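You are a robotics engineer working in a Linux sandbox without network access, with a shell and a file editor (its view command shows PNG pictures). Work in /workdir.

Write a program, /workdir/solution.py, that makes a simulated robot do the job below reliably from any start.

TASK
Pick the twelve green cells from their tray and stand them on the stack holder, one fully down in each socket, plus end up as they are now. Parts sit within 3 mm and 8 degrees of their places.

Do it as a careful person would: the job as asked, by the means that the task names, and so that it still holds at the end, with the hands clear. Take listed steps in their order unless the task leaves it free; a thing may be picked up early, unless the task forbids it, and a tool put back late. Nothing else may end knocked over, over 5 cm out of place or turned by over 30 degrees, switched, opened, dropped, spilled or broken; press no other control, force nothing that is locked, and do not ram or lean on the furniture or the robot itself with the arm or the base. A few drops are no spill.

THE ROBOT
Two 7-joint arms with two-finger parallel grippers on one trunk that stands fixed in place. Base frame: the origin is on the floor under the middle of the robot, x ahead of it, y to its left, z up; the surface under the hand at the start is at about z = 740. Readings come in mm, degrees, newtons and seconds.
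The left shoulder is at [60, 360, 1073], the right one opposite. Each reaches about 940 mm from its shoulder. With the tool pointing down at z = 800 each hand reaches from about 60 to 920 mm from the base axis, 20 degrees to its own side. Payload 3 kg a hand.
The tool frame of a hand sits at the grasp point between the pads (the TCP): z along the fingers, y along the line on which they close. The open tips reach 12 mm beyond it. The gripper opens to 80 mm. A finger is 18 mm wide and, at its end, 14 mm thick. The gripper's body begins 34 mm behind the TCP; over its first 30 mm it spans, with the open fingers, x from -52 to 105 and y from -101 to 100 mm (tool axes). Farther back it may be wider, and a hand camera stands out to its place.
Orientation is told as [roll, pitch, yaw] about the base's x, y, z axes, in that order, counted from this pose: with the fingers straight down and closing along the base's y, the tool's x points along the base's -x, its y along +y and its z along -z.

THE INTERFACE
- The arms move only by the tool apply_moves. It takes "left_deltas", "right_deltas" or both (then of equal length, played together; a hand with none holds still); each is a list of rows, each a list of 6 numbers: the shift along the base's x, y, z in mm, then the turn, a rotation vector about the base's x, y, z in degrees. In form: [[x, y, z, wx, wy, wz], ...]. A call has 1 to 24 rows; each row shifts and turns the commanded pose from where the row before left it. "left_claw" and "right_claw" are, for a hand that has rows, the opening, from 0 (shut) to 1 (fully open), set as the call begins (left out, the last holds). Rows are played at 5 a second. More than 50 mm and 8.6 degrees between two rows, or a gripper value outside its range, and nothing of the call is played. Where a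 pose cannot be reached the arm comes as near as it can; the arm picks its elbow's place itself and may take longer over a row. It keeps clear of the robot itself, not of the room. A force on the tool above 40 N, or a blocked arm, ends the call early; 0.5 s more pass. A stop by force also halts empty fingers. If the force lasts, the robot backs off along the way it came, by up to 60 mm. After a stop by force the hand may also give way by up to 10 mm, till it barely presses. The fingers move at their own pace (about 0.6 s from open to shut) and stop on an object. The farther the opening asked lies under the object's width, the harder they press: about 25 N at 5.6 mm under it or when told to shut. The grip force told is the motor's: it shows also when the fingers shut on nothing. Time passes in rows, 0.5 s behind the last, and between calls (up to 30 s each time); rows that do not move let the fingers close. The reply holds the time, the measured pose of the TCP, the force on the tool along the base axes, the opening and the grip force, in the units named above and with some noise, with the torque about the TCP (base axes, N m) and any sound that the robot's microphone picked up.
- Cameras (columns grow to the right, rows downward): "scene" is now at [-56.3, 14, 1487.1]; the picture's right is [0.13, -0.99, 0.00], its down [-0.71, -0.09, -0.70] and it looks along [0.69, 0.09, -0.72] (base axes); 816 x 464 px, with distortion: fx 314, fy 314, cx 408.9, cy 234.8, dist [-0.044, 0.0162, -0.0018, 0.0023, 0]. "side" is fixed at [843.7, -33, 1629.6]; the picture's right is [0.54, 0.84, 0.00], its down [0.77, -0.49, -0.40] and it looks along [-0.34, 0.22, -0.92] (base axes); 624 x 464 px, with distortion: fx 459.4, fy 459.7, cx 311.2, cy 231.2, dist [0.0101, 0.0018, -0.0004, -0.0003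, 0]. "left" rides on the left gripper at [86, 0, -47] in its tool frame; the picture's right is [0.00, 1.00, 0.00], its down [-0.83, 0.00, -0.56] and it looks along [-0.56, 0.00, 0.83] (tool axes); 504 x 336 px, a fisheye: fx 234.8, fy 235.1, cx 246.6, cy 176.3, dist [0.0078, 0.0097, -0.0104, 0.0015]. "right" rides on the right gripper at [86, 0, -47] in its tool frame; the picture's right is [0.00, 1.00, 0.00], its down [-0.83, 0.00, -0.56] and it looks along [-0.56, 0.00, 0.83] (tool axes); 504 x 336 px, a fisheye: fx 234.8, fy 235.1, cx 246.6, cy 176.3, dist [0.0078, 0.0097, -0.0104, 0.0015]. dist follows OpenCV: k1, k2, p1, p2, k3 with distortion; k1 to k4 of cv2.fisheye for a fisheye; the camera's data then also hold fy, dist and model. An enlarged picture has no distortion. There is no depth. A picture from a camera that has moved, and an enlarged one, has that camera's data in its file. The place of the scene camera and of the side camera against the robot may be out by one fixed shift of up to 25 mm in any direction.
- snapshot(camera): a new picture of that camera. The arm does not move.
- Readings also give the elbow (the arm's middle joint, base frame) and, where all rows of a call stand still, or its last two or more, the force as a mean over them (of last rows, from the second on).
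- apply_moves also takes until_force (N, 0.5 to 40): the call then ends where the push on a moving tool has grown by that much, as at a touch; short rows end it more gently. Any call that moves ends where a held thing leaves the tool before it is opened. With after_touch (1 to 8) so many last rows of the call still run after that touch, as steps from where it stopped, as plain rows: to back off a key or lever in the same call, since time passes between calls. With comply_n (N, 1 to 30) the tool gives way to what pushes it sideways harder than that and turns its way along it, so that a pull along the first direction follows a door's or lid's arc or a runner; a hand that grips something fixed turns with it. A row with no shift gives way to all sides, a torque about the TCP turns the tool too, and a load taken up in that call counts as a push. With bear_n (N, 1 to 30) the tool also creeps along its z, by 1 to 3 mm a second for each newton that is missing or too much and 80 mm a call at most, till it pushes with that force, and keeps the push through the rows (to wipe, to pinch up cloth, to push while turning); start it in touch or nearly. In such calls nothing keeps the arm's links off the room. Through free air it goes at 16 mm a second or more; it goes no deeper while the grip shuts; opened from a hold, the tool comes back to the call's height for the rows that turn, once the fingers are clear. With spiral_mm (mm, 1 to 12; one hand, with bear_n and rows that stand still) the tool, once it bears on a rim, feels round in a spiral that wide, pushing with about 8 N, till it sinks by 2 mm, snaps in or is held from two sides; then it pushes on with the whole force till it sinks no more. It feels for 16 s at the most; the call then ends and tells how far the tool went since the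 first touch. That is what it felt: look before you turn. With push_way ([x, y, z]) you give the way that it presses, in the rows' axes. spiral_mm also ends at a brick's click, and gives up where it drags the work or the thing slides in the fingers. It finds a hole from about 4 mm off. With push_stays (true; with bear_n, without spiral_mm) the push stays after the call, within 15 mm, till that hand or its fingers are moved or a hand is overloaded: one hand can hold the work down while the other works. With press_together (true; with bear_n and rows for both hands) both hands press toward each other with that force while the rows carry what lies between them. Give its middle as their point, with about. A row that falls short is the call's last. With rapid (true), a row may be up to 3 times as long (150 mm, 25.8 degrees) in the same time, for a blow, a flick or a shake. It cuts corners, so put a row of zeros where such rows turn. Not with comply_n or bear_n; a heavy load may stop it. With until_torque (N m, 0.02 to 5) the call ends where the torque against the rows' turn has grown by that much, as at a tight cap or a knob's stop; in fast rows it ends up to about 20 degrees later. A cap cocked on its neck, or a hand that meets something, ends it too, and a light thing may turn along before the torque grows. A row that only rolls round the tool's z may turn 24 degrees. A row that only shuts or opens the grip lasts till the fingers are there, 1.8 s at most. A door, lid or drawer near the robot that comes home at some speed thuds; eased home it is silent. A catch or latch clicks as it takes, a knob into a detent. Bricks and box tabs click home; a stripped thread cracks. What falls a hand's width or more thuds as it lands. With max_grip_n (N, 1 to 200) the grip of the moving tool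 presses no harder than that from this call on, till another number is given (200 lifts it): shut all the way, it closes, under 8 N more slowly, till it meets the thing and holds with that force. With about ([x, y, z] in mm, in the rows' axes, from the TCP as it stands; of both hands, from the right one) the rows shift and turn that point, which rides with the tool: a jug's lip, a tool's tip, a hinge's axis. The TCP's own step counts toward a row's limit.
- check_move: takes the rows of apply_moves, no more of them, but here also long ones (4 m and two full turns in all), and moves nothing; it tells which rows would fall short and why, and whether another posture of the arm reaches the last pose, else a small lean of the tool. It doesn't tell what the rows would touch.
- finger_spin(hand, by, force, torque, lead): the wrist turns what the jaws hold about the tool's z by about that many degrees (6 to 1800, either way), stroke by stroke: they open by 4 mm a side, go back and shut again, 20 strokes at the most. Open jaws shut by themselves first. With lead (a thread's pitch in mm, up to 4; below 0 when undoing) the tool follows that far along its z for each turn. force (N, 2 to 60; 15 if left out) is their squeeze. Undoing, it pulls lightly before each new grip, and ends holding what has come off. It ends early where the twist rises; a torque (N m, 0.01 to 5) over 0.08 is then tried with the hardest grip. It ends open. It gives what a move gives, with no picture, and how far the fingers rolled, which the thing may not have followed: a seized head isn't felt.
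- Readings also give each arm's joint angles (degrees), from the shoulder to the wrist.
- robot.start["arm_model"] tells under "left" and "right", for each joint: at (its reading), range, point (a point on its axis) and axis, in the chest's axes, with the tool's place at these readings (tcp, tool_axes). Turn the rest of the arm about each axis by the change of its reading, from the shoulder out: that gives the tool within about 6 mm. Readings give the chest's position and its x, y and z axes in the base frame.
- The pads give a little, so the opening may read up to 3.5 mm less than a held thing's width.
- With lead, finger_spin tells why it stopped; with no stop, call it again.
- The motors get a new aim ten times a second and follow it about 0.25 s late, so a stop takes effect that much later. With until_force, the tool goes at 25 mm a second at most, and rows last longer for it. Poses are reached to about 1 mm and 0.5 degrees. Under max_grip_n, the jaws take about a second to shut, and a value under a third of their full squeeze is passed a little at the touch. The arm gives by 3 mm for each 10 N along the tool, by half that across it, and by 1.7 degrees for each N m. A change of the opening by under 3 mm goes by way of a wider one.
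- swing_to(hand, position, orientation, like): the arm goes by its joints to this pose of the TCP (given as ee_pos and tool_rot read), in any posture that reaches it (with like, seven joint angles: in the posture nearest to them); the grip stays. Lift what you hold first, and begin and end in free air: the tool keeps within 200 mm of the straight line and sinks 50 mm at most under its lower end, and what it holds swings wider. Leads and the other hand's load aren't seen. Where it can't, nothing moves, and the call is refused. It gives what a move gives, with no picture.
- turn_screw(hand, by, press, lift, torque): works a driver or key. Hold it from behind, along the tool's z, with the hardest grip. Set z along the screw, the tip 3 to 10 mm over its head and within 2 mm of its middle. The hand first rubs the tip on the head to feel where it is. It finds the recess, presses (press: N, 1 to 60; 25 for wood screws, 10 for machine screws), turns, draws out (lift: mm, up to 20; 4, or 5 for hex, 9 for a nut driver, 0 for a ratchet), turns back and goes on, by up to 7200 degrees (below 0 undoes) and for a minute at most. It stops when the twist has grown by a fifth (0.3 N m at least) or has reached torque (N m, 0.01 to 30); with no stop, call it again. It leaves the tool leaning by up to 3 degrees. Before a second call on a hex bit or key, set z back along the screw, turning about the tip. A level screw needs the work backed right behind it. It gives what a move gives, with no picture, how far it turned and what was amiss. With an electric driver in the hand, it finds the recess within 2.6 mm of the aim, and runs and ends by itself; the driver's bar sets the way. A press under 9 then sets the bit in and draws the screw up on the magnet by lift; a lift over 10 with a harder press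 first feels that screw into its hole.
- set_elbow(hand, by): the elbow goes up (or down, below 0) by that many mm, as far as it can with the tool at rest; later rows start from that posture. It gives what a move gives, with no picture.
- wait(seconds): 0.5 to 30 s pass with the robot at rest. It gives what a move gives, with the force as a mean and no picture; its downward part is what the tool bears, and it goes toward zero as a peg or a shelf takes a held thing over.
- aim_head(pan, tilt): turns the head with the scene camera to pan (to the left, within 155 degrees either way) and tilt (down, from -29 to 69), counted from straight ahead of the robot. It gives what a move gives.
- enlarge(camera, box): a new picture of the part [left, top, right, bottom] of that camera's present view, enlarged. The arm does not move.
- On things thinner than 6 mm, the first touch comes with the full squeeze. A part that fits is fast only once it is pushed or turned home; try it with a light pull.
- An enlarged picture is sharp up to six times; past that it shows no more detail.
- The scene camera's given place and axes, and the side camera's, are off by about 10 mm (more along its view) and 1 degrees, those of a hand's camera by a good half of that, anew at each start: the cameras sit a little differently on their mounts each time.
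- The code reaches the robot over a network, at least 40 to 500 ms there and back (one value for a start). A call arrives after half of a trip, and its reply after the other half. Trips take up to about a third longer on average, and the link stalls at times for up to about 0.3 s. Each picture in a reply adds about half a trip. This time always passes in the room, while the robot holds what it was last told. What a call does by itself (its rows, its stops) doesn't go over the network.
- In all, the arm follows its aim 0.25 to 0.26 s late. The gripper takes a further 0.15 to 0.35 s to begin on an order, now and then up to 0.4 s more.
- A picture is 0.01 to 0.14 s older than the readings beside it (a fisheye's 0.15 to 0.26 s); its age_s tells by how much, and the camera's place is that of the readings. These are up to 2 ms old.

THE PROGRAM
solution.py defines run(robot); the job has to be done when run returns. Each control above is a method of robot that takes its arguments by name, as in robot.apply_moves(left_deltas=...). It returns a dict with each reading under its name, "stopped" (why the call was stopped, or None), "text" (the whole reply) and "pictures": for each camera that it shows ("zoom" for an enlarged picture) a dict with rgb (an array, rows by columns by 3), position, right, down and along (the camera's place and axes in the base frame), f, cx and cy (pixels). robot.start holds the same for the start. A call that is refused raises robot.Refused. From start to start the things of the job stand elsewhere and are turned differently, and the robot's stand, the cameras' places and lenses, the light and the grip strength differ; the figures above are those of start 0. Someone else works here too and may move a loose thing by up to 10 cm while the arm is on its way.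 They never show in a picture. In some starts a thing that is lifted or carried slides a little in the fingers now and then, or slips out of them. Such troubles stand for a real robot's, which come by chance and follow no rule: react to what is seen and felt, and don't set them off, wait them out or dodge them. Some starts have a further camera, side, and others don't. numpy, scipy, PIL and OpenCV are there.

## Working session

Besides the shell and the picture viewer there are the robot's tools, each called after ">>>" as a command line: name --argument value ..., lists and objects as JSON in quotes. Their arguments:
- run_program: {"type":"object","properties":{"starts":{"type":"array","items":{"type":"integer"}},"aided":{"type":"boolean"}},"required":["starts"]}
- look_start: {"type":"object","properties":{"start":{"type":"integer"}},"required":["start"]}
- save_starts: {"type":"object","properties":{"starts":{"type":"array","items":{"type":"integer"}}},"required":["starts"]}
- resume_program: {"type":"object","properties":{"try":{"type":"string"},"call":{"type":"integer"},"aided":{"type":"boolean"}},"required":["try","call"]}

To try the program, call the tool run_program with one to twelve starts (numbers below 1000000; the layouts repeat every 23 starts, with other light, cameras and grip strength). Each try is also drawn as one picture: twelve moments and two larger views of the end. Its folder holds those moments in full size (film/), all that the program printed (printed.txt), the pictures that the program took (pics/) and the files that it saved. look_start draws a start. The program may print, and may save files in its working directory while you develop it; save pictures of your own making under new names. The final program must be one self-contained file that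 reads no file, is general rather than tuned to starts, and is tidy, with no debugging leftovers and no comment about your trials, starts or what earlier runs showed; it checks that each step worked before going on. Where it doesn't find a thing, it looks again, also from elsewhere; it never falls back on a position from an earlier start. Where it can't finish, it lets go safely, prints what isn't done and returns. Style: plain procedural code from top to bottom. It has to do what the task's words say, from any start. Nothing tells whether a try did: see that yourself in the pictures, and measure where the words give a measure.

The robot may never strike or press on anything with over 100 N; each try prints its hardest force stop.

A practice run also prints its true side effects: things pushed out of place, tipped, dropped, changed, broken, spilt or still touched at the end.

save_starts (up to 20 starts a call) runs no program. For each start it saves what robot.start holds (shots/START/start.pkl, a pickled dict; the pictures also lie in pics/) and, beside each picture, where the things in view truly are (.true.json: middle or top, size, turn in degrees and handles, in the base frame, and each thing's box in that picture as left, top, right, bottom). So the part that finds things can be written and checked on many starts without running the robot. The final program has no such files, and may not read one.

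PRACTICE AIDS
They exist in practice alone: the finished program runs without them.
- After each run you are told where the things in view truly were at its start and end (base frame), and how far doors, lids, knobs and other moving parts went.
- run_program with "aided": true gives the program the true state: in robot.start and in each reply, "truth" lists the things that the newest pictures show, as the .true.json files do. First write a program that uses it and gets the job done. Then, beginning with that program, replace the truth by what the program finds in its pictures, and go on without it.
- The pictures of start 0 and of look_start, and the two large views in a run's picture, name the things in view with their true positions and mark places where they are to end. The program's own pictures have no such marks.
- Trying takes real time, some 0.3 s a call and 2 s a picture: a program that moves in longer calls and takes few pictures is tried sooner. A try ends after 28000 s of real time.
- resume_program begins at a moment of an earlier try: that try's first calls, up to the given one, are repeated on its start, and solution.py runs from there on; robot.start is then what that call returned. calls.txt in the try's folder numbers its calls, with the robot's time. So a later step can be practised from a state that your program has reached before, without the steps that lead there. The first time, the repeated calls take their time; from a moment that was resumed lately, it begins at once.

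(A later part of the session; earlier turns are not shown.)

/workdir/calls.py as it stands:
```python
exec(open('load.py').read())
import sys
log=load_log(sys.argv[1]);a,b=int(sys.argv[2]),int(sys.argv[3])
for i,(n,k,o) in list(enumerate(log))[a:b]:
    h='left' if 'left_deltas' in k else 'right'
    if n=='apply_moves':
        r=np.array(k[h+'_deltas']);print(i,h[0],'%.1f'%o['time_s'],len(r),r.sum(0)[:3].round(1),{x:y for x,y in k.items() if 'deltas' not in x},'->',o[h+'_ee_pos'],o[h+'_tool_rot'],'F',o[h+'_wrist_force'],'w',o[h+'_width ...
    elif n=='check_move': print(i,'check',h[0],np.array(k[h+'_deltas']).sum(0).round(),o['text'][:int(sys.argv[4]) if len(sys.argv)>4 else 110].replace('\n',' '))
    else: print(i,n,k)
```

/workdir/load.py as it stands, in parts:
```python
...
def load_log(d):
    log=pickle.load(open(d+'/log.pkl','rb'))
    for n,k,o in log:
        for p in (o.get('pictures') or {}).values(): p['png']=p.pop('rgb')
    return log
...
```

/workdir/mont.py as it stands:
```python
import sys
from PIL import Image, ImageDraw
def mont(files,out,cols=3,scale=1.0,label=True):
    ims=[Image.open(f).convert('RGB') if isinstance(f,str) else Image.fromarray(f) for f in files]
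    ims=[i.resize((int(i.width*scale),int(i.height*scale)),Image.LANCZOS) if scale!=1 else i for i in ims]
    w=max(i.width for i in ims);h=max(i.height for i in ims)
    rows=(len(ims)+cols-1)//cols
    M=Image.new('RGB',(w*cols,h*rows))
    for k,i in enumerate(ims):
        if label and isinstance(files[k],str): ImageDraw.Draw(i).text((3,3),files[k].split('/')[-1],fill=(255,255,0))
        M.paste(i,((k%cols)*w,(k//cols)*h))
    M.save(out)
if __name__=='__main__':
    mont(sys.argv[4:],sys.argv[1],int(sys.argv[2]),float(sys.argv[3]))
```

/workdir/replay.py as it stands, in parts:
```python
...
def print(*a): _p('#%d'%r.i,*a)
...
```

>>> run_program --starts '[9,16,5,2,8,15,20,21,22,19,7,10]' --aided true

```text
start 9: the program ran to its end; ended at 1230 s after 752 calls; force stops 0; side effects: group cell on the floor; picture: runs/015_start9/film.png
truly, at the start (base frame, mm): battery cell middle [516.0, -208.0, 772.0], turned -151.0 degrees; battery cell middle [809.0, 69.0, 772.0], turned 83.0 degrees; battery cell middle [696.0, -132.0, 772.0], turned 128.0 degrees; battery cell middle [776.0, -169.0, 772.0], turned -109.0 degrees; battery cell middle [851.0, -3.0, 772.0], turned -44.0 degrees; battery cell middle [691.0, 156.0, 772.0], turned -1.0 degrees; battery cell middle [638.0, 173.0, 772.0], turned -176.0 degrees; battery cell middle [479.0, -114.0, 772.0], turned 72.0 degrees; battery cell middle [525.0, 109.0, 772.0], turned 92.0 degrees; battery cell middle [499.0, 52.0, 772.0], turned 70.0 degrees; battery cell middle [519.0, -168.0, 772.0], turned -26.0 degrees; battery cell middle [775.0, 143.0, 772.0], turned -169.0 degrees; cell tray middle [688.0, -9.0, 752.0], turned -90.0 degrees; suction cup middle [718.0, -419.0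, 770.0], turned -90.0 degrees
truly, at the end (base frame, mm): battery cell middle [670.0, -245.0, 788.0], turned 155.0 degrees; battery cell middle [688.0, -234.0, 788.0], turned -65.0 degrees; battery cell middle [688.0, -255.0, 788.0], turned 102.0 degrees; battery cell middle [670.0, -203.0, 788.0], turned 161.0 degrees; battery cell middle [706.0, -203.0, 788.0], turned -93.0 degrees; battery cell middle [706.0, -223.0, 788.0], turned -3.0 degrees; battery cell middle [688.0, -193.0, 788.0], turned -176.0 degrees; battery cell middle [670.0, -183.0, 788.0], turned 88.0 degrees; battery cell middle [688.0, -213.0, 788.0], turned 87.0 degrees; battery cell middle [134.0, -1116.0, 9.0], turned 105.0 degrees; battery cell middle [670.0, -224.0, 788.0], turned -27.0 degrees; battery cell middle [706.0, -244.0, 788.0], turned -178.0 degrees; retaining plate middle [718.0, -579.0, 838.0], turned -90.0 degrees; suction cup middle [718.0, -541.0, 830.0], turned -90.0 degrees; suction cup middle [718.0, -520.0, 830.0], turned -90.0 degrees; torn suction cup middle [718.0, -617.0, 830.0], turned -90.0 degrees
calls 753 real s 2499 cpu 137

start 16: the program ran to its end; ended at 1324 s after 755 calls; force stops 0; side effects: group cell is still touched; picture: runs/015_start16/film.png
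truly, at the start (base frame, mm): battery cell middle [827.0, -133.0, 772.0], turned 22.0 degrees; battery cell middle [847.0, -23.0, 772.0], turned -38.0 degrees; battery cell middle [496.0, -148.0, 772.0], turned 52.0 degrees; battery cell middle [555.0, 124.0, 772.0], turned -102.0 degrees; battery cell middle [593.0, -152.0, 749.0], turned 151.0 degrees; battery cell middle [788.0, 141.0, 772.0], turned 126.0 degrees; battery cell middle [738.0, 177.0, 772.0], turned 18.0 degrees; battery cell middle [649.0, 129.0, 772.0], turned 154.0 degrees; battery cell middle [578.0, 4.0, 772.0], turned -124.0 degrees; battery cell middle [604.0, 156.0, 772.0], turned -63.0 degrees; battery cell middle [556.0, -113.0, 772.0], turned -32.0 degrees; battery cell middle [571.0, 64.0, 772.0], turned 150.0 degrees; suction cup middle [718.0, -419.0, 770.0], turned -90.0 degrees; suction cup middle [718.0, -520.0, 830.0], turned -90.0 degrees; cell tray middle [688.0, -9.0, 752.0], turned -90.0 degrees; suction cup middle [718.0, -541.0, 830.0], turned -90.0 degrees
truly, at the end (base frame, mm): battery cell middle [706.0, -224.0, 788.0], turned -153.0 degrees; battery cell middle [706.0, -203.0, 788.0], turned -41.0 degrees; battery cell middle [145.0, -109.0, 69.0], turned -124.0 degrees; battery cell middle [688.0, -234.0, 788.0], turned -106.0 degrees; battery cell middle [670.0, -244.0, 788.0], turned -22.0 degrees; battery cell middle [688.0, -194.0, 788.0], turned 77.0 degrees; battery cell middle [706.0, -244.0, 788.0], turned 16.0 degrees; battery cell middle [670.0, -183.0, 788.0], turned 151.0 degrees; battery cell middle [670.0, -224.0, 788.0], turned 52.0 degrees; battery cell middle [688.0, -213.0, 788.0], turned -30.0 degrees; battery cell middle [688.0, -254.0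, 788.0], turned 119.0 degrees; battery cell middle [670.0, -204.0, 788.0], turned 153.0 degrees; retaining plate middle [718.0, -579.0, 838.0], turned -90.0 degrees; suction cup middle [718.0, -541.0, 830.0], turned -90.0 degrees; suction cup middle [718.0, -520.0, 830.0], turned -90.0 degrees; torn suction cup middle [718.0, -617.0, 830.0], turned -90.0 degrees
calls 756 real s 2685 cpu 122

start 5: the program ran to its end; ended at 1434 s after 821 calls; force stops 0; side effects: none; picture: runs/015_start5/film.png
truly, at the start (base frame, mm): battery cell middle [467.0, 45.0, 772.0], turned -42.0 degrees; battery cell middle [580.0, -32.0, 772.0], turned 119.0 degrees; battery cell middle [445.0, 91.0, 772.0], turned 164.0 degrees; battery cell middle [552.0, 119.0, 772.0], turned -118.0 degrees; battery cell middle [872.0, 61.0, 772.0], turned 82.0 degrees; battery cell middle [797.0, -2.0, 772.0], turned 135.0 degrees; battery cell middle [573.0, 231.0, 772.0], turned -44.0 degrees; battery cell middle [625.0, -31.0, 772.0], turned 65.0 degrees; battery cell middle [587.0, -70.0, 772.0], turned 83.0 degrees; battery cell middle [767.0, 278.0, 772.0], turned -133.0 degrees; battery cell middle [549.0, 190.0, 772.0], turned 177.0 degrees; battery cell middle [823.0, -95.0, 772.0], turned 108.0 degrees; suction cup middle [718.0, -319.0, 770.0], turned -90.0 degrees; suction cup middle [718.0, -420.0, 830.0], turned -90.0 degrees; suction cup middle [718.0, -441.0, 830.0], turned -90.0 degrees; cell tray middle [688.0, 91.0, 752.0], turned -90.0 degrees
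truly, at the end (base frame, mm): battery cell middle [670.0, -83.0, 788.0], turned -90.0 degrees; battery cell middle [688.0, -114.0, 788.0], turned 137.0 degrees; battery cell middle [706.0, -124.0, 788.0], turned 165.0 degrees; battery cell middle [688.0, -154.0, 788.0], turned -117.0 degrees; battery cell middle [670.0, -103.0, 788.0], turned 58.0 degrees; battery cell middle [706.0, -83.0, 788.0], turned -56.0 degrees; battery cell middle [706.0, -144.0, 788.0], turned -42.0 degrees; battery cell middle [670.0, -144.0, 788.0], turned 124.0 degrees; battery cell middle [688.0, -134.0, 788.0], turned 59.0 degrees; battery cell middle [670.0, -123.0, 788.0], turned -154.0 degrees; battery cell middle [688.0, -93.0, 788.0], turned 157.0 degrees; battery cell middle [706.0, -104.0, 788.0], turned -62.0 degrees; suction cup middle [718.0, -537.0, 830.0], turned -90.0 degrees; torn suction cup middle [718.0, -517.0, 830.0], turned -90.0 degrees; retaining plate middle [718.0, -479.0, 838.0], turned -90.0 degrees; suction cup middle [718.0, -441.0, 830.0], turned -90.0 degrees
calls 822 real s 2631 cpu 119

start 2: the program ran to its end; ended at 1439 s after 685 calls; force stops 0; side effects: none; picture: runs/015_start2/film.png
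truly, at the start (base frame, mm): battery cell middle [460.0, -42.0, 772.0], turned -96.0 degrees; battery cell middle [506.0, -19.0, 772.0], turned 4.0 degrees; battery cell middle [500.0, 155.0, 772.0], turned 111.0 degrees; battery cell middle [809.0, -159.0, 772.0], turned -47.0 degrees; battery cell middle [525.0, 27.0, 772.0], turned 63.0 degrees; battery cell middle [792.0, 172.0, 772.0], turned 19.0 degrees; battery cell middle [497.0, -102.0, 772.0], turned 129.0 degrees; battery cell middle [673.0, 121.0, 776.0], turned 165.0 degrees; battery cell middle [800.0, 97.0, 772.0], turned 126.0 degrees; battery cell middle [540.0, -114.0, 772.0], turned 13.0 degrees; battery cell middle [798.0, -81.0, 772.0], turned 95.0 degrees; battery cell middle [486.0, 84.0, 772.0], turned -150.0 degrees; cell tray middle [688.0, 41.0, 752.0], turned -90.0 degrees; suction cup middle [718.0, -470.0, 830.0], turned -90.0 degrees; suction cup middle [718.0, -491.0, 830.0], turned -90.0 degrees; suction cup middle [718.0, -369.0, 770.0], turned -90.0 degrees
truly, at the end (base frame, mm): battery cell middle [688.0, -164.0, 788.0], turned -141.0 degrees; battery cell middle [670.0, -133.0, 788.0], turned -112.0 degrees; battery cell middle [706.0, -174.0, 788.0], turned 112.0 degrees; battery cell middle [670.0, -174.0, 788.0], turned 99.0 degrees; battery cell middle [688.0, -184.0, 788.0], turned 64.0 degrees; battery cell middle [706.0, -154.0, 788.0], turned 58.0 degrees; battery cell middle [670.0, -154.0, 788.0], turned 128.0 degrees; battery cell middle [688.0, -143.0, 788.0], turned 167.0 degrees; battery cell middle [706.0, -195.0, 788.0], turned 128.0 degrees; battery cell middle [670.0, -195.0, 788.0], turned 15.0 degrees; battery cell middle [688.0, -205.0, 788.0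], turned 163.0 degrees; battery cell middle [706.0, -133.0, 788.0], turned -63.0 degrees; retaining plate middle [718.0, -529.0, 838.0], turned -90.0 degrees; torn suction cup middle [718.0, -567.0, 830.0], turned -90.0 degrees; suction cup middle [718.0, -587.0, 830.0], turned -90.0 degrees; suction cup middle [718.0, -491.0, 830.0], turned -90.0 degrees
calls 686 real s 2502 cpu 90

start 8: the program ran to its end; ended at 1034 s after 619 calls; force stops 0; side effects: none; picture: runs/015_start8/film.png
truly, at the start (base frame, mm): battery cell middle [531.0, -70.0, 772.0], turned 41.0 degrees; battery cell middle [812.0, 56.0, 772.0], turned 112.0 degrees; battery cell middle [541.0, 205.0, 772.0], turned 177.0 degrees; battery cell middle [531.0, 72.0, 772.0], turned -126.0 degrees; battery cell middle [549.0, -22.0, 772.0], turned -9.0 degrees; battery cell middle [774.0, 274.0, 772.0], turned -73.0 degrees; battery cell middle [763.0, 323.0, 772.0], turned 121.0 degrees; battery cell middle [825.0, 139.0, 772.0], turned 103.0 degrees; battery cell middle [915.0, 103.0, 772.0], turned -132.0 degrees; battery cell middle [497.0, 8.0, 772.0], turned 5.0 degrees; battery cell middle [496.0, 134.0, 772.0], turned -92.0 degrees; battery cell middle [704.0, 125.0, 776.0], turned 25.0 degrees; suction cup middle [718.0, -370.0, 830.0], turned -90.0 degrees; suction cup middle [718.0, -269.0, 770.0], turned -90.0 degrees; suction cup middle [718.0, -391.0, 830.0], turned -90.0 degrees; cell tray middle [688.0, 141.0, 752.0], turned -90.0 degrees
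truly, at the end (base frame, mm): battery cell middle [706.0, -94.0, 788.0], turned 117.0 degrees; battery cell middle [670.0, -74.0, 788.0], turned -48.0 degrees; battery cell middle [706.0, -75.0, 788.0], turned 178.0 degrees; battery cell middle [688.0, -105.0, 788.0], turned -129.0 degrees; battery cell middle [670.0, -95.0, 788.0], turned -11.0 degrees; battery cell middle [706.0, -54.0, 788.0], turned -94.0 degrees; battery cell middle [706.0, -33.0, 788.0], turned 115.0 degrees; battery cell middle [670.0, -53.0, 788.0], turned 123.0 degrees; battery cell middle [688.0, -84.0, 788.0], turned -113.0 degrees; battery cell middle [670.0, -33.0, 788.0], turned -8.0 degrees; battery cell middle [688.0, -44.0, 788.0], turned -142.0 degrees; battery cell middle [688.0, -64.0, 788.0], turned 161.0 degrees; suction cup middle [718.0, -487.0, 830.0], turned -90.0 degrees; torn suction cup middle [718.0, -467.0, 830.0], turned -90.0 degrees; retaining plate middle [718.0, -429.0, 838.0], turned -90.0 degrees; suction cup middle [718.0, -391.0, 830.0], turned -90.0 degrees
calls 620 real s 2134 cpu 77

start 15: the program ran to its end; ended at 1632 s after 1016 calls; force stops 0; side effects: none; picture: runs/015_start15/film.png
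truly, at the start (base frame, mm): battery cell middle [539.0, 31.0, 772.0], turned 142.0 degrees; battery cell middle [505.0, -26.0, 772.0], turned 106.0 degrees; battery cell middle [830.0, 0.0, 772.0], turned 117.0 degrees; battery cell middle [816.0, -173.0, 772.0], turned 25.0 degrees; battery cell middle [515.0, -101.0, 772.0], turned 163.0 degrees; battery cell middle [582.0, -217.0, 772.0], turned -157.0 degrees; battery cell middle [501.0, -192.0, 772.0], turned 130.0 degrees; battery cell middle [603.0, 93.0, 772.0], turned -138.0 degrees; battery cell middle [875.0, -187.0, 772.0], turned -75.0 degrees; battery cell middle [704.0, -75.0, 776.0], turned -27.0 degrees; battery cell middle [665.0, 113.0, 772.0], turned -88.0 degrees; battery cell middle [580.0, -152.0, 772.0], turned 84.0 degrees; cell tray middle [688.0, -59.0, 752.0], turned -90.0 degrees; suction cup middle [718.0, -570.0, 830.0], turned -90.0 degrees; suction cup middle [718.0, -591.0, 830.0], turned -90.0 degrees; suction cup middle [718.0, -469.0, 770.0], turned -90.0 degrees
truly, at the end (base frame, mm): battery cell middle [688.0, -263.0, 788.0], turned 126.0 degrees; battery cell middle [688.0, -284.0, 788.0], turned 110.0 degrees; battery cell middle [706.0, -274.0, 788.0], turned 118.0 degrees; battery cell middle [739.0, -290.0, 757.0], turned 4.0 degrees; battery cell middle [670.0, -233.0, 788.0], turned -27.0 degrees; battery cell middle [670.0, -253.0, 788.0], turned -156.0 degrees; battery cell middle [688.0, -305.0, 788.0], turned -96.0 degrees; battery cell middle [688.0, -243.0, 788.0], turned -138.0 degrees; battery cell middle [706.0, -253.0, 788.0], turned -121.0 degrees; battery cell middle [670.0, -274.0, 788.0], turned -31.0 degrees; battery cell middle [706.0,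 -294.0, 788.0], turned -86.0 degrees; battery cell middle [670.0, -294.0, 788.0], turned 60.0 degrees; suction cup middle [718.0, -570.0, 830.0], turned -90.0 degrees; suction cup middle [718.0, -591.0, 830.0], turned -90.0 degrees; retaining plate middle [718.0, -629.0, 838.0], turned -90.0 degrees; torn suction cup middle [718.0, -667.0, 830.0], turned -90.0 degrees
calls 1017 real s 3025 cpu 236

start 20: the program ran to its end; ended at 1514 s after 783 calls; force stops 1, the hardest at 40 N; side effects: none; picture: runs/015_start20/film.png
truly, at the start (base frame, mm): battery cell middle [885.0, -128.0, 772.0], turned -123.0 degrees; battery cell middle [453.0, -20.0, 772.0], turned -94.0 degrees; battery cell middle [565.0, 78.0, 772.0], turned 69.0 degrees; battery cell middle [771.0, 151.0, 772.0], turned 57.0 degrees; battery cell middle [542.0, -166.0, 772.0], turned 161.0 degrees; battery cell middle [553.0, -205.0, 772.0], turned 3.0 degrees; battery cell middle [543.0, 131.0, 772.0], turned 88.0 degrees; battery cell middle [597.0, 140.0, 772.0], turned -82.0 degrees; battery cell middle [736.0, 72.0, 776.0], turned -153.0 degrees; battery cell middle [606.0, -184.0, 772.0], turned 93.0 degrees; battery cell middle [808.0, -84.0, 772.0], turned -169.0 degrees; battery cell middle [781.0, -130.0, 772.0], turned -174.0 degrees; suction cup middle [718.0, -419.0, 770.0], turned -90.0 degrees; suction cup middle [718.0, -520.0, 830.0], turned -90.0 degrees; suction cup middle [718.0, -541.0, 830.0], turned -90.0 degrees; retaining plate middle [718.0, -579.0, 838.0], turned -90.0 degrees
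truly, at the end (base frame, mm): battery cell middle [706.0, -183.0, 788.0], turned -104.0 degrees; battery cell middle [688.0, -214.0, 788.0], turned -109.0 degrees; battery cell middle [688.0, -193.0, 788.0], turned 67.0 degrees; battery cell middle [670.0, -224.0, 788.0], turned 75.0 degrees; battery cell middle [670.0, -204.0, 788.0], turned 2.0 degrees; battery cell middle [688.0, -234.0, 788.0], turned 92.0 degrees; battery cell middle [706.0, -224.0, 788.0], turned 96.0 degrees; battery cell middle [706.0, -245.0, 788.0], turned -84.0 degrees; battery cell middle [670.0, -183.0, 788.0], turned 86.0 degrees; battery cell middle [688.0, -255.0, 788.0], turned 45.0 degrees; battery cell middle [706.0, -203.0, 788.0], turned 10.0 degrees; battery cell middle [670.0, -244.0, 788.0], turned 179.0 degrees; retaining plate middle [718.0, -579.0, 838.0], turned -90.0 degrees; suction cup middle [718.0, -541.0, 830.0], turned -90.0 degrees; suction cup middle [718.0, -520.0, 830.0], turned -90.0 degrees; torn suction cup middle [718.0, -617.0, 830.0], turned -90.0 degrees
calls 784 real s 2666 cpu 111

start 21: the program ran to its end; ended at 2259 s after 1035 calls; force stops 0; side effects: none; picture: runs/015_start21/film.png
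truly, at the start (base frame, mm): battery cell middle [708.0, 208.0, 772.0], turned 109.0 degrees; battery cell middle [552.0, 89.0, 772.0], turned 1.0 degrees; battery cell middle [556.0, -61.0, 772.0], turned 124.0 degrees; battery cell middle [797.0, -187.0, 772.0], turned 92.0 degrees; battery cell middle [860.0, -19.0, 772.0], turned -92.0 degrees; battery cell middle [531.0, -223.0, 772.0], turned 60.0 degrees; battery cell middle [887.0, -126.0, 772.0], turned -139.0 degrees; battery cell middle [685.0, 158.0, 772.0], turned 48.0 degrees; battery cell middle [501.0, -65.0, 772.0], turned 69.0 degrees; battery cell middle [583.0, -19.0, 772.0], turned -27.0 degrees; battery cell middle [872.0, 60.0, 772.0], turned 21.0 degrees; battery cell middle [625.0, 134.0, 772.0], turned 165.0 degrees; cell tray middle [688.0, -9.0, 752.0], turned -90.0 degrees; suction cup middle [718.0, -419.0, 770.0], turned -90.0 degrees; suction cup middle [718.0, -520.0, 830.0], turned -90.0 degrees; suction cup middle [718.0, -541.0, 830.0], turned -90.0 degrees
truly, at the end (base frame, mm): battery cell middle [706.0, -204.0, 788.0], turned 5.0 degrees; battery cell middle [688.0, -213.0, 788.0], turned -30.0 degrees; battery cell middle [670.0, -203.0, 788.0], turned 98.0 degrees; battery cell middle [670.0, -224.0, 788.0], turned 42.0 degrees; battery cell middle [706.0, -183.0, 788.0], turned -145.0 degrees; battery cell middle [670.0, -244.0, 788.0], turned 63.0 degrees; battery cell middle [706.0, -224.0, 788.0], turned -134.0 degrees; battery cell middle [706.0, -245.0, 788.0], turned 19.0 degrees; battery cell middle [688.0, -234.0, 788.0], turned 52.0 degrees; battery cell middle [670.0, -183.0, 788.0], turned -172.0 degrees; battery cell middle [688.0, -255.0, 788.0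], turned 175.0 degrees; battery cell middle [688.0, -193.0, 788.0], turned 167.0 degrees; retaining plate middle [718.0, -579.0, 838.0], turned -90.0 degrees; suction cup middle [718.0, -541.0, 830.0], turned -90.0 degrees; suction cup middle [718.0, -520.0, 830.0], turned -90.0 degrees; torn suction cup middle [718.0, -617.0, 830.0], turned -90.0 degrees
calls 1036 real s 3250 cpu 140

start 22: the program ran to its end; ended at 1178 s after 671 calls; force stops 1, the hardest at 40 N; side effects: none; picture: runs/015_start22/film.png
truly, at the start (base frame, mm): battery cell middle [654.0, 107.0, 772.0], turned 41.0 degrees; battery cell middle [502.0, 23.0, 772.0], turned -59.0 degrees; battery cell middle [456.0, -217.0, 772.0], turned -124.0 degrees; battery cell middle [742.0, -125.0, 772.0], turned 11.0 degrees; battery cell middle [785.0, 176.0, 772.0], turned -108.0 degrees; battery cell middle [581.0, 139.0, 772.0], turned 131.0 degrees; battery cell middle [874.0, -16.0, 772.0], turned 86.0 degrees; battery cell middle [559.0, -37.0, 772.0], turned -48.0 degrees; battery cell middle [576.0, -217.0, 772.0], turned 135.0 degrees; battery cell middle [869.0, 21.0, 772.0], turned -22.0 degrees; battery cell middle [549.0, -112.0, 772.0], turned 120.0 degrees; battery cell middle [504.0, -37.0, 772.0], turned -48.0 degrees; suction cup middle [718.0, -520.0, 830.0], turned -90.0 degrees; suction cup middle [718.0, -419.0, 770.0], turned -90.0 degrees; suction cup middle [718.0, -541.0, 830.0], turned -90.0 degrees; cell tray middle [688.0, -9.0, 752.0], turned -90.0 degrees
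truly, at the end (base frame, mm): battery cell middle [688.0, -194.0, 788.0], turned 44.0 degrees; battery cell middle [688.0, -213.0, 788.0], turned -59.0 degrees; battery cell middle [688.0, -234.0, 788.0], turned 46.0 degrees; battery cell middle [670.0, -203.0, 788.0], turned 61.0 degrees; battery cell middle [706.0, -203.0, 788.0], turned -104.0 degrees; battery cell middle [706.0, -224.0, 788.0], turned -39.0 degrees; battery cell middle [706.0, -183.0, 788.0], turned 83.0 degrees; battery cell middle [670.0, -183.0, 788.0], turned -51.0 degrees; battery cell middle [670.0, -224.0, 788.0], turned -54.0 degrees; battery cell middle [706.0, -245.0, 788.0], turned -33.0 degrees; battery cell middle [670.0, -244.0, 788.0], turned 124.0 degrees; battery cell middle [688.0, -254.0, 788.0], turned -44.0 degrees; retaining plate middle [718.0, -579.0, 838.0], turned -90.0 degrees; suction cup middle [718.0, -541.0, 830.0], turned -90.0 degrees; suction cup middle [718.0, -520.0, 830.0], turned -90.0 degrees; torn suction cup middle [718.0, -617.0, 830.0], turned -90.0 degrees
calls 672 real s 2290 cpu 91

start 19: the program ran to its end; ended at 1164 s after 709 calls; force stops 0; side effects: none; picture: runs/015_start19/film.png
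truly, at the start (base frame, mm): battery cell middle [527.0, -111.0, 772.0], turned -141.0 degrees; battery cell middle [509.0, -252.0, 772.0], turned 27.0 degrees; battery cell middle [829.0, -24.0, 772.0], turned -34.0 degrees; battery cell middle [522.0, -153.0, 772.0], turned -101.0 degrees; battery cell middle [814.0, -223.0, 772.0], turned -5.0 degrees; battery cell middle [455.0, -187.0, 772.0], turned 75.0 degrees; battery cell middle [512.0, -20.0, 772.0], turned 142.0 degrees; battery cell middle [776.0, -138.0, 772.0], turned 10.0 degrees; battery cell middle [632.0, 97.0, 772.0], turned -96.0 degrees; battery cell middle [562.0, -319.0, 772.0], turned 56.0 degrees; battery cell middle [700.0, 122.0, 772.0], turned 106.0 degrees; battery cell middle [569.0, -185.0, 772.0], turned -132.0 degrees; suction cup middle [718.0, -570.0, 830.0], turned -90.0 degrees; suction cup middle [718.0, -469.0, 770.0], turned -90.0 degrees; suction cup middle [718.0, -591.0, 830.0], turned -90.0 degrees; cell tray middle [688.0, -59.0, 752.0], turned -90.0 degrees
truly, at the end (base frame, mm): battery cell middle [706.0, -295.0, 788.0], turned -131.0 degrees; battery cell middle [670.0, -233.0, 788.0], turned 169.0 degrees; battery cell middle [706.0, -233.0, 788.0], turned -83.0 degrees; battery cell middle [688.0, -305.0, 788.0], turned -162.0 degrees; battery cell middle [670.0, -254.0, 788.0], turned 176.0 degrees; battery cell middle [688.0, -243.0, 788.0], turned -134.0 degrees; battery cell middle [688.0, -263.0, 788.0], turned -12.0 degrees; battery cell middle [670.0, -274.0, 788.0], turned 12.0 degrees; battery cell middle [706.0, -274.0, 788.0], turned -95.0 degrees; battery cell middle [670.0, -294.0, 788.0], turned 50.0 degrees; battery cell middle [706.0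, -253.0, 788.0], turned 102.0 degrees; battery cell middle [688.0, -284.0, 788.0], turned 83.0 degrees; suction cup middle [718.0, -570.0, 830.0], turned -90.0 degrees; suction cup middle [718.0, -591.0, 830.0], turned -90.0 degrees; retaining plate middle [718.0, -629.0, 838.0], turned -90.0 degrees; torn suction cup middle [718.0, -667.0, 830.0], turned -90.0 degrees
calls 710 real s 2384 cpu 94

start 7: the program ran to its end; ended at 2717 s after 1572 calls; force stops 0; side effects: none; picture: runs/015_start7/film.png
truly, at the start (base frame, mm): battery cell middle [457.0, 74.0, 772.0], turned 171.0 degrees; battery cell middle [904.0, 47.0, 772.0], turned 65.0 degrees; battery cell middle [555.0, -60.0, 772.0], turned 143.0 degrees; battery cell middle [724.0, 156.0, 772.0], turned -176.0 degrees; battery cell middle [516.0, 20.0, 772.0], turned -83.0 degrees; battery cell middle [542.0, 180.0, 772.0], turned -68.0 degrees; battery cell middle [862.0, -211.0, 772.0], turned 115.0 degrees; battery cell middle [549.0, -275.0, 772.0], turned 101.0 degrees; battery cell middle [805.0, -144.0, 772.0], turned -60.0 degrees; battery cell middle [774.0, 30.0, 772.0], turned -31.0 degrees; battery cell middle [756.0, -148.0, 772.0], turned 5.0 degrees; battery cell middle [542.0, -171.0, 772.0], turned 84.0 degrees; suction cup middle [718.0, -419.0, 770.0], turned -90.0 degrees; suction cup middle [718.0, -520.0, 830.0], turned -90.0 degrees; suction cup middle [718.0, -541.0, 830.0], turned -90.0 degrees; cell tray middle [692.0, 8.0, 752.0], turned -91.0 degrees
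truly, at the end (base frame, mm): battery cell middle [706.0, -245.0, 788.0], turned 175.0 degrees; battery cell middle [688.0, -255.0, 788.0], turned 39.0 degrees; battery cell middle [670.0, -204.0, 788.0], turned 140.0 degrees; battery cell middle [688.0, -235.0, 788.0], turned 163.0 degrees; battery cell middle [688.0, -193.0, 788.0], turned -28.0 degrees; battery cell middle [706.0, -224.0, 788.0], turned -67.0 degrees; battery cell middle [706.0, -204.0, 788.0], turned 17.0 degrees; battery cell middle [670.0, -245.0, 788.0], turned 99.0 degrees; battery cell middle [419.0, -301.0, 749.0], turned 49.0 degrees; battery cell middle [688.0, -214.0, 788.0], turned -61.0 degrees; battery cell middle [670.0, -183.0, 788.0], turned -1.0 degrees; battery cell middle [670.0, -224.0, 788.0], turned 83.0 degrees; retaining plate middle [718.0, -579.0, 838.0], turned -90.0 degrees; suction cup middle [718.0, -541.0, 830.0], turned -90.0 degrees; suction cup middle [718.0, -520.0, 830.0], turned -90.0 degrees; torn suction cup middle [718.0, -617.0, 830.0], turned -90.0 degrees
calls 1573 real s 4354 cpu 283

start 10: the program ran to its end; ended at 1059 s after 921 calls; force stops 0; side effects: none; picture: runs/015_start10/film.png
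truly, at the start (base frame, mm): battery cell middle [889.0, 180.0, 772.0], turned -60.0 degrees; battery cell middle [843.0, 277.0, 772.0], turned 81.0 degrees; battery cell middle [808.0, -131.0, 772.0], turned -82.0 degrees; battery cell middle [472.0, 115.0, 772.0], turned 144.0 degrees; battery cell middle [532.0, 124.0, 772.0], turned -41.0 degrees; battery cell middle [463.0, -74.0, 772.0], turned 163.0 degrees; battery cell middle [548.0, -136.0, 772.0], turned -178.0 degrees; battery cell middle [522.0, -51.0, 772.0], turned -117.0 degrees; battery cell middle [849.0, 43.0, 772.0], turned 136.0 degrees; battery cell middle [533.0, 209.0, 772.0], turned -165.0 degrees; battery cell middle [488.0, 20.0, 772.0], turned 115.0 degrees; battery cell middle [531.0, 30.0, 772.0], turned -178.0 degrees; suction cup middle [718.0, -420.0, 830.0], turned -90.0 degrees; suction cup middle [718.0, -441.0, 830.0], turned -90.0 degrees; suction cup middle [718.0, -319.0, 770.0], turned -90.0 degrees; retaining plate middle [718.0, -479.0, 838.0], turned -90.0 degrees
truly, at the end (base frame, mm): battery cell middle [706.0, -124.0, 788.0], turned -73.0 degrees; battery cell middle [706.0, -103.0, 788.0], turned 67.0 degrees; battery cell middle [688.0, -93.0, 788.0], turned 11.0 degrees; battery cell middle [706.0, -83.0, 788.0], turned -160.0 degrees; battery cell middle [688.0, -114.0, 788.0], turned 174.0 degrees; battery cell middle [688.0, -155.0, 788.0], turned 168.0 degrees; battery cell middle [670.0, -144.0, 788.0], turned 178.0 degrees; battery cell middle [670.0, -124.0, 788.0], turned -126.0 degrees; battery cell middle [670.0, -103.0, 788.0], turned 136.0 degrees; battery cell middle [706.0, -144.0, 788.0], turned -163.0 degrees; battery cell middle [688.0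, -134.0, 788.0], turned 114.0 degrees; battery cell middle [670.0, -83.0, 788.0], turned -179.0 degrees; suction cup middle [718.0, -537.0, 830.0], turned -90.0 degrees; torn suction cup middle [718.0, -517.0, 830.0], turned -90.0 degrees; retaining plate middle [718.0, -479.0, 838.0], turned -90.0 degrees; suction cup middle [718.0, -441.0, 830.0], turned -90.0 degrees
calls 922 real s 2362 cpu 93
```

```bash
cd /workdir; for s in 20 22; do echo == $s; grep -n -B6 -A6 "force on the tool\|40 N" runs/015_start$s/dev.txt | grep -v "as much as" | cut -c1-170 | head -16; done; echo == 7; python3 rep2.py runs/015_start7 0 400 | tail -n +1 | awk 'NR<=75'
```

```text
== 20
113-#553   not done None 0.1 [505. -65. 905.   0.   0.   1.]
114-#557 seated 6 t 1090.9
115-#566 study [526.7 -89.1 750. ] [ 0.65 -0.76 -0.01] 0.98 [array([0.23, 0.25, 0.24], dtype=float32), array([-0.08,  0.  , -0.  ])]
116-#570 take right stand [ 547.9 -113.7  749.7] fit [ 0.2  0.1 -0.5] 0.97 [  0. -17. 131.] 0.0
117-#574   spot 130.0
118-#578 held [12.  -0.   3.5] change [-1.  -0.  -0.1] [-2.7 -0.  -7.2] 0.89
119:#580    [call 580 apply_moves stopped: stopped in row 3 (right hand): the force on the tool passed its limit at 40 N (the readings are from after the stop); the comma
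120-#581 put stand [ 520.  -120.   772.5] [ -0.  66. 112.] off by [ 2.1 -0.9 22. ]
122-#591 take right insert [ 520.9 -121.5  805. ] fit [ 0.8  0.8 -0.5] 0.97 [ 0.  0. -3.] 0.0
123-#595 held [ 0.2 -0.   3.5] change [ 0.   0.  -0.3] [0.1 0.5 0. ] 0.95
124-#599   socket straight [-0.9 -0.2 -2.6 -0.2 -0.5  0.3] deepest -3.7 True
125-#602 seated 7 t 1177.0
126-#609 take right insert [563.4  77.6 805. ] fit [0.9 0.3 0.1] 0.92 [0. 0. 1.] 0.0
127-#614 held [-0.2 -0.   4.7] change [-0.3  0.   0.2] [0.2 0.5 0. ] 0.94
== 22
50-#260 take right stand [ 430.3 -202.3  749.6] fit [ 0.  -0.1 -0.3] 0.98 [  0. -17. -26.] 0.0
51-#265   spot 130.0
52-#269 held [11.   0.   2.9] change [-0.7 -0.2  0.5] [ 0.1 -0.7  0.3] 0.96
53-#272 put stand [ 400. -200.  772.] [-2. 73. 83.] off by [-2.1 -1.6 -0.3]
54-#284 study [ 543.2 -497.6  749.4] [-0.94  0.34 -0.  ] 1.0 [array([0.34, 0.3 , 0.57]), array([-0.01,  0.02, -0.02], dtype=float32)]
55-#288 take right stand [ 512.6 -486.7  749.3] fit [ 0.1 -0.1 -0.3] 1.0 [  0. -17. -20.] 0.0
56:#290    [call 290 apply_moves stopped: stopped in row 2 (right hand): the force on the tool passed its limit at 40 N (the readings are from after the stop); the comman
57-#292   spot 130.0
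58-#296 held [12.3 -0.   2.2] change [-0.4  0.   0.3] [0.  0.2 0.1] 0.95
59-#299 put stand [ 580. -380.  772.] [  1.  73. -87.] off by [-0.3 -0.6 -0.1]
60-#308 take right insert [ 548.6 -112.4  804.5] fit [-0.   0.2  0.6] 0.98 [ 0.  0. -3.] 0.0
61-#313 held [-0.5  0.   3.3] change [-0.2  0.   0.3] [ 0.1 -0.2  0. ] 0.87
62-#317   socket straight [-0.3 -0.1 -6.3  0.2  0.2 -0.2] deepest -4.3 True
== 7
#39 cells 12 lying 0 t 86.1 
#92 held [0.4 -0 -7.4] change [-2.4 0.2 1.1] [-1.2 0.1 0] 0.9 
#111 DROPPED at [733 -171 905 -14 6 -3] 
#125 study [789.5 -193.4 749.7] [1 -0.01 -0.01] 0.95 pol 0.8/-0.3
#129 take right lay [822 -193.6 749.3] fit [-0.1 -0.1 0.1] 0.96 [0 15 180] 0.0 
#139 put lay [560 -420 749.3] [-0 15 38] off by [-0.2 -0.4 0.2] 
#150 study [562.4 -425.4 749.9] [-0.79 -0.61 0.03] 0.99 pol 0.9/-0.0
#154 take right stand [536.6 -445.1 750.7] fit [-0.2 0.2 0.4] 0.9 [0 -17 37] 0.2 
#164 put stand [560 -380 772.8] [2 73 -86] off by [-0.2 -0.1 -0.6] 
#179 DROPPED at [775 -163 905 -4 -11 -4] 
#182 search 1 
#197 study [829.4 -184.2 749.8] [0.87 -0.5 -0.01] 1.0 pol 0.9/-0.2
#201 take right lay [857.6 -200.4 749.6] fit [0.2 0.2 -0.2] 0.96 [0 0 -30] 0.9 
#211 put lay [420 -380 749.3] [-0 -1 132] off by [1 -0.4 1] 
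#215 unwound right [-11 -20 10 144 4 56 -3] [480.2 -359.8 1040.1 -0.1 0.2 0] None 
#226 study [900.9 -234.8 749.9] [0.87 -0.5 -0] 0.93 pol 1.0/-0.8
#231 take right lay [929.1 -250.9 749.9] fit [-0.3 0 0.2] 0.94 [0 30 150] 0.4 
#241 put lay [500 -580 749.3] [0 29 18] off by [-0.1 0.2 0.1] 
#252 study [421.8 -379.6 750.1] [-0.68 0.74 0.01] 0.99 pol 1.1/0.0
#264 study [500.2 -581.4 750] [-0.95 -0.31 0.02] 1.0 pol 1.0/-0.0
#268 take right stand [469.4 -591.6 750.6] fit [-0.2 0.2 0.5] 0.93 [0 -17 18] 0.1 
#279 put stand [440 -620 772.8] [-1 73 50] off by [1.4 0.1 -1.1] 
#291 study [421.5 -379.5 750.3] [-0.68 0.73 0.01] 0.94 pol 1.2/0.0
#295 take right lay [399.5 -355.6 750.5] fit [0.6 0 -0.7] 0.82 [0 0 -47] 0.0 
#305 put lay [420 -380 749.3] [-0 -0 -47] off by [1 -0 0.2] 
#335 study [418.6 -381.6 750.4] [-0.68 0.73 0.01] 0.94 pol 1.1/0.0
#358 unwound right [-10 -20 10 145 4 55 -3] [480.3 -360 1039.9 0 0 -0.1] None 
#367 study [418.4 -381.6 750.2] [-0.68 0.73 0.01] 0.97 pol 1.2/0.0
#371 take right lay [396.2 -357.9 750.4] fit [0.3 0.1 -0.4] 0.96 [0 0 -47] 0.0 
#381 put lay [420 -380 749.3] [0 0 -46] off by [0.7 -0.9 -0.1] 
#411 study [419.1 -381.7 749.8] [-0.69 0.72 0] 1.0 pol 1.2/0.0
#415 take right lay [396.6 -358.2 750] fit [0.3 0 -0.3] 0.96 [0 0 -46] 0.0 
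#425 put lay [420 -380 749.3] [0 0 -46] off by [-0.5 0.9 0.3] 
#456 study [417.1 -380.8 750.3] [-0.7 0.71 0.01] 1.0 pol 1.2/-0.0
#460 take right lay [394.4 -357.6 750.5] fit [0.4 0.1 -0.6] 0.86 [0 0 -46] 0.0 
#470 put lay [420 -380 749.3] [0 -0 -45] off by [-1.7 0.2 0.1] 
#485 DROPPED at [648 -340 905 14 -10 4] 
#499 study [639 -355 750.2] [0.55 0.83 -0.03] 0.89 pol 0.0/0.9
#503 take right stand [621.2 -382.2 751.3] fit [-0.1 0 0.2] 0.91 [0 -17 57] 0.3 
#514 put stand [480 -180 772.8] [2 73 -60] off by [-0.4 2.4 -0.6] 
#525 study [419.7 -377.9 749.8] [-0.71 0.71 0.01] 1.0 pol 1.2/0.0
#529 take right lay [396.7 -354.9 750] fit [0.4 0.1 -0.5] 0.92 [0 0 -45] 0.0 
#539 put lay [420 -380 749.3] [0 0 -45] off by [1.5 0.6 0.3] 
#569 study [422.8 -377.7 749.8] [-0.71 0.71 -0] 0.96 pol 1.1/-0.0
#573 take right lay [399.8 -354.8 749.8] fit [0.3 0 -0.3] 0.93 [0 0 -45] 0.0 
#583 put lay [420 -380 749.3] [-0 0 -45] off by [1 -1.3 0.2] 
#614 study [425.1 -377.1 750] [-0.7 0.71 0] 1.0 pol 1.2/0.0
#618 take right lay [402.3 -354 750.1] fit [0.4 0.1 -0.5] 0.87 [0 0 -45] 0.0 
#627 put lay [420 -380 749.3] [-0 0 -46] off by [-0.6 1.2 0.3] 
#649 unwound right [-11 -20 11 145 4 55 -3] [479.5 -359.9 1040.2 -0.1 0 0] None 
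#658 study [418.3 -379.2 750.2] [-0.7 0.72 0] 0.97 pol 1.1/-0.0
#662 take right lay [395.6 -356 750.3] fit [0.4 0.1 -0.6] 0.86 [0 0 -46] 0.0 
#671 put lay [420 -380 749.3] [-0 0 -46] off by [1 -1.2 0.1] 
#685 DROPPED at [519 14 905 4 3 -0] 
#693 unwound left [2 -20 -2 145 -1 55 1] [480.2 359.8 1040.7 0.1 -0.1 0] None 
#702 study [517.8 75.3 749.2] [-0.49 0.87 0] 0.99 pol 1.3/-0.0
#702 not taken left (([502., 104., 749]), ([-0.5, 0.9, 0])) 
#731 study [420 -381.4 749.9] [-0.7 0.71 0.01] 1.0 pol 1.2/0.0
#735 take right lay [397.2 -358.2 750.2] fit [0.3 0.1 -0.4] 0.92 [0 0 -45] 0.0 
#745 put lay [420 -380 749.3] [-0 -0 -45] off by [-0.4 -0.2 0.3] 
#757 study [517.9 75.1 749.4] [0.49 -0.87 -0.03] 0.9 pol 0.0/1.2
#761 take left lay [502 103.4 750.3] fit [-0.1 0.2 -0.4] 0.94 [0 0 -61] 0.0 
#772 put lay [420 -60 749.3] [0 -0 -77] off by [0.7 -0.5 -0.4] 
#784 study [420.9 -60.9 749.6] [0.22 -0.98 -0.01] 0.91 pol -0.0/0.9
#788 take right lay [413.8 -29.2 749.8] fit [-0.1 0 0.1] 0.95 [0 0 103] 0.7 
#790 not done None 16.9 [418 -62 752 0 0 103] 
#816 unwound right [-11 -20 11 145 4 55 -4] [480.3 -360.3 1040.3 -0.2 0 0] None 
#825 study [418.7 -380.5 749.9] [-0.71 0.71 0.01] 0.97 pol 1.1/0.0
#829 take right lay [395.7 -357.5 750.2] fit [0.2 0.1 -0.4] 0.91 [0 0 -45] 0.0 
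#838 put lay [420 -380 749.3] [0 0 -45] off by [-1.1 0.2 0.3] 
#849 study [419.7 -61 750] [-0.23 0.97 0] 0.94 pol 1.0/0.0
#853 take right lay [412.4 -29.3 750.1] fit [-0.1 -0 0.2] 0.9 [0 0 103] 0.6 
#863 put lay [420 -60 749.3] [-0 -1 175] off by [-1.2 -0.5 1.1] 
#892 study [418 -379.8 750.7] [-0.71 0.71 0.01] 0.94 pol 1.2/-0.0
#896 take right lay [395 -356.8 751.1] fit [0.3 0.1 -0.6] 0.97 [0 0 -45] 0.0 
```

```bash
cd /workdir && python3 calls.py runs/015_start7 292 294 420; echo; python3 calls.py runs/015_start20 574 583 200; echo; python3 calls.py runs/015_start22 286 292; python3 - <<'E'
import pickle,numpy as np
for d,r in (('runs/015_start20',range(577,582)),('runs/015_start22',range(287,291))):
    L=pickle.load(open(d+'/log.pkl','rb'))
    for i in r:
        o=L[i][2]
        if 'right_joint angles' in o: print(i,np.round(o['right_joint angles']),o['right_elbow'],o['right_ft_torque'],(o['stopped'] or '')[:400])
E
```

```text
292 check r [  31.   -2. -112.    0.    0.  -44.] every row is in reach
293 r 558.7 8 [31.2 -2.3 23.1] {'right_claw': 0.35} -> [418.9, -379.3, 891.2] [-0.2, 0.2, -47.2] F [0.6, 0.3, -0.7] w 28.3 

574 check r [-24.  -8.  38. -84. -35. -18.] every row is in reach
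575 r 1126.5 10 [-23.6  -8.4 148.7] {} -> [517.5, -114.6, 905.3] [-0.1, -16.8, 112.6] F [-0.1, -0.8, -0.7] w 17.2 
576 snapshot {'camera': 'right'}
577 r 1131.0 14 [0. 0. 0.] {} -> [518.4, -114.1, 906.6] [-0.3, 73.3, 112.3] F [-0.7, 0.5, -0.7] w 17.2 
578 enlarge {'camera': 'right', 'box': [187, 193, 303, 309]}
579 r 1132.9 3 [-0.3  0.8  0. ] {} -> [518.4, -113.2, 905.5] [-0.9, 66.0, 111.8] F [-0.4, 0.9, -0.6] w 17.2 
580 r 1137.5 4 [   0.     0.  -102.6] {'until_force': 3.0} -> [519.5, -113.8, 818.0] [0.1, 66.0, 112.7] F [0.0, 0.5, 0.6] w 17.4 stopped in row 3 (right hand): the force on the tool passed its limit at 40 N (the reading
581 r 1138.5 2 [ -2.4   0.8 -15.6] {'until_force': 3.0} -> [519.2, -113.9, 818.4] [0.1, 66.0, 112.7] F [-0.2, -0.3, -0.6] w 0.0 stopped in row 1 (right hand): the force on the tool changed by as much as was asked; the 
582 r 1144.2 24 [ -6.3   5.4 123.1] {'right_claw': 0.425} -> [513.2, -108.3, 941.0] [0.0, 19.3, 1.9] F [-0.7, 0.7, -0.5] w 33.9 

286 r 534.1 8 [-28.6  11.9  27.2] {'right_claw': 0.425} -> [486.3, -474.0, 891.5] [-0.1, -16.9, -19.9] F [-0.4, 0.0, 0.2] w 33.3 
287 r 539.4 4 [  30.7  -10.9 -106.5] {'until_force': 4.0} -> [516.2, -485.8, 786.0] [-0.1, -16.9, -19.9] F [-0.1, -0.2, -0.6] w 33.3 
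288 enlarge {'camera': 'right', 'box': [195, 166, 306, 277]}
289 r 541.7 3 [  7.8  -2.8 -27.1] {'until_force': 4.0} -> [522.8, -487.9, 759.4] [-0.1, -16.9, -19.9] F [-0.1, 1.1, 0.8] w 33.3 
290 r 542.9 2 [ 0.1 -2.5 -3.5] {'until_force': 4.0} -> [523.4, -490.3, 755.1] [0.0, -17.3, -19.5] F [-0.8, -0.5, -0.4] w 33.3 stopped in row 2 (right hand): the force on the tool passed its limit at 40 N (the reading
291 r 544.7 4 [0. 0. 0.] {'right_claw': 0.0} -> [523.1, -490.3, 754.8] [-0.1, -17.3, -19.6] F [-0.6, 0.3, -0.8] w 17.6 
577 [ 14.  38.  39. 112. -74. 107. -26.] [286.0, -247.7, 1283.4] [0.02, -0.03, -0.02] 
579 [ 10.  35.  41. 114. -71. 100. -27.] [281.8, -265.0, 1296.2] [-0.03, 0.02, -0.04] 
580 [ 14.  46.  37. 110. -76.  98. -21.] [318.6, -245.8, 1242.4] [-0.04, 0.03, 0.01] stopped in row 3 (right hand): the force on the tool passed its limit at 40 N (the readings are from after the stop); the commanded pose is now the measured one
581 [ 14.  46.  37. 110. -76.  98. -21.] [314.0, -247.2, 1244.5] [0.02, -0.02, -0.02] stopped in row 1 (right hand): the force on the tool changed by as much as was asked; the commanded pose now lies on the row's line, as far along as the tool got
287 [-10.  24.  -4. 150.   0. -10.   6.] [256.0, -403.1, 1332.3] [-0.02, 0.01, 0.02] 
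289 [-11.  29.  -4. 147.   0. -13.   6.] [278.2, -405.3, 1308.5] [0.0, 0.01, 0.02] 
290 [-12.  30.  -3. 146.  -0. -14.   5.] [283.0, -412.0, 1305.1] [0.02, 0.01, -0.04] stopped in row 2 (right hand): the force on the tool passed its limit at 40 N (the readings are from after the stop); the commanded pose is now the measured one
```

```bash
cd /workdir && cat t14.py; python3 - <<'E'
exec(open('load.py').read())
log=load_log('runs/015_start20')
T={}
for i in range(560,592):
    for t in log[i][2].get('truth') or []:
        if i in(576,578,583,584,585,586): T.setdefault(i,[]).append((t['name'][:7],np.round(t['centre']).astype(int).tolist(),t.get('tilt')))
for i in T: print(i,[t for t in T[i] if t[1][2]<780])
print(log[580][2]['text'][-900:])
E
python3 t14.py runs/015_start20 576 578 583
```

```text
exec(open('load.py').read())
import sys
from mont import mont
d=sys.argv[1];want=[int(a) for a in sys.argv[2:]]
ims=[]
for v in views_of(d,('snapshot','enlarge')):
    if v.i in want:
        im=cv2.resize(v.rgb,(504,336)) if v.rgb.shape[0]!=v.rgb.shape[1] else cv2.resize(v.rgb,(336,336))
        im=im.copy();cv2.putText(im,str(v.i),(5,20),0,.6,(255,255,0),2);ims.append(im)
mont(ims,'/tmp/m.png',3)
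576 [('battery', [885, -128, 772], 0), ('battery', [565, 78, 772], 0), ('battery', [543, 131, 772], 0), ('battery', [597, 140, 772], 0), ('battery', [808, -84, 772], 0), ('cell tr', [688, -8, 752], 0), ('suction', [718, -419, 770], 0)]
578 [('battery', [885, -128, 772], 0), ('battery', [565, 78, 772], 0), ('battery', [543, 131, 772], 0), ('battery', [597, 140, 772], 0), ('battery', [808, -84, 772], 0), ('cell tr', [688, -8, 752], 0), ('suction', [718, -419, 770], 0)]
583 [('battery', [885, -128, 772], 0), ('battery', [522, -120, 772], 0), ('battery', [565, 78, 772], 0), ('battery', [543, 131, 772], 0), ('battery', [597, 140, 772], 0), ('battery', [808, -84, 772], 0), ('cell tr', [688, -8, 752], 0), ('suction', [718, -419, 770], 0)]
584 [('battery', [885, -128, 772], 0), ('battery', [522, -120, 772], 0), ('battery', [565, 78, 772], 0), ('battery', [543, 131, 772], 0), ('battery', [597, 140, 772], 0), ('battery', [808, -84, 772], 0), ('cell tr', [688, -8, 752], 0), ('suction', [718, -419, 770], 0)]
585 [('battery', [885, -128, 772], 0), ('battery', [522, -120, 772], 0), ('battery', [565, 78, 772], 0), ('battery', [543, 131, 772], 0), ('battery', [597, 140, 772], 0), ('battery', [808, -84, 772], 0), ('cell tr', [688, -8, 752], 0), ('suction', [718, -419, 770], 0)]
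586 [('battery', [885, -128, 772], 0), ('battery', [522, -120, 772], 0), ('battery', [565, 78, 772], 0), ('battery', [543, 131, 772], 0), ('battery', [597, 140, 772], 0), ('battery', [808, -84, 772], 0), ('cell tr', [688, -8, 752], 0), ('suction', [718, -419, 770], 0)]
1]
left_wrist_force: [0.2, 0.4, -0.4]
left_ft_torque: [0.01, 0.0, 0.02]
left_width: 33.4
left_finger_force: 0.1
left_joint angles: [6.5, -27.6, -34.8, 153.2, -19.5, 51.8, -12.9]
left_elbow: [-21.0, 416.8, 1381.3]
right_ee_pos: [519.5, -113.8, 818.0]
right_tool_rot: [0.1, 66.0, 112.7]
right_wrist_force: [0.0, 0.5, 0.6]
right_ft_torque: [-0.04, 0.03, 0.01]
right_width: 17.4
right_finger_force: 0.1
right_joint angles: [13.5, 46.5, 36.6, 110.3, -75.9, 98.5, -20.8]
right_elbow: [318.6, -245.8, 1242.4]
right joints allow a turn about the tool's z of: [140.0, -190.0]
chest position: [-0.1, 0.2, 1072.9]
chest axes: [[1.0, 0.0, 0.0], [0.0, 1.0, -0.0001], [0.0, 0.0001, 1.0]]
head pan, tilt: [-6.2, 46.8]
stops so far: 1, the hardest at 40 N
stopped in row 3 (right hand): the force on the tool passed its limit at 40 N (the readings are from after the stop); the commanded pose is now the measured one
```

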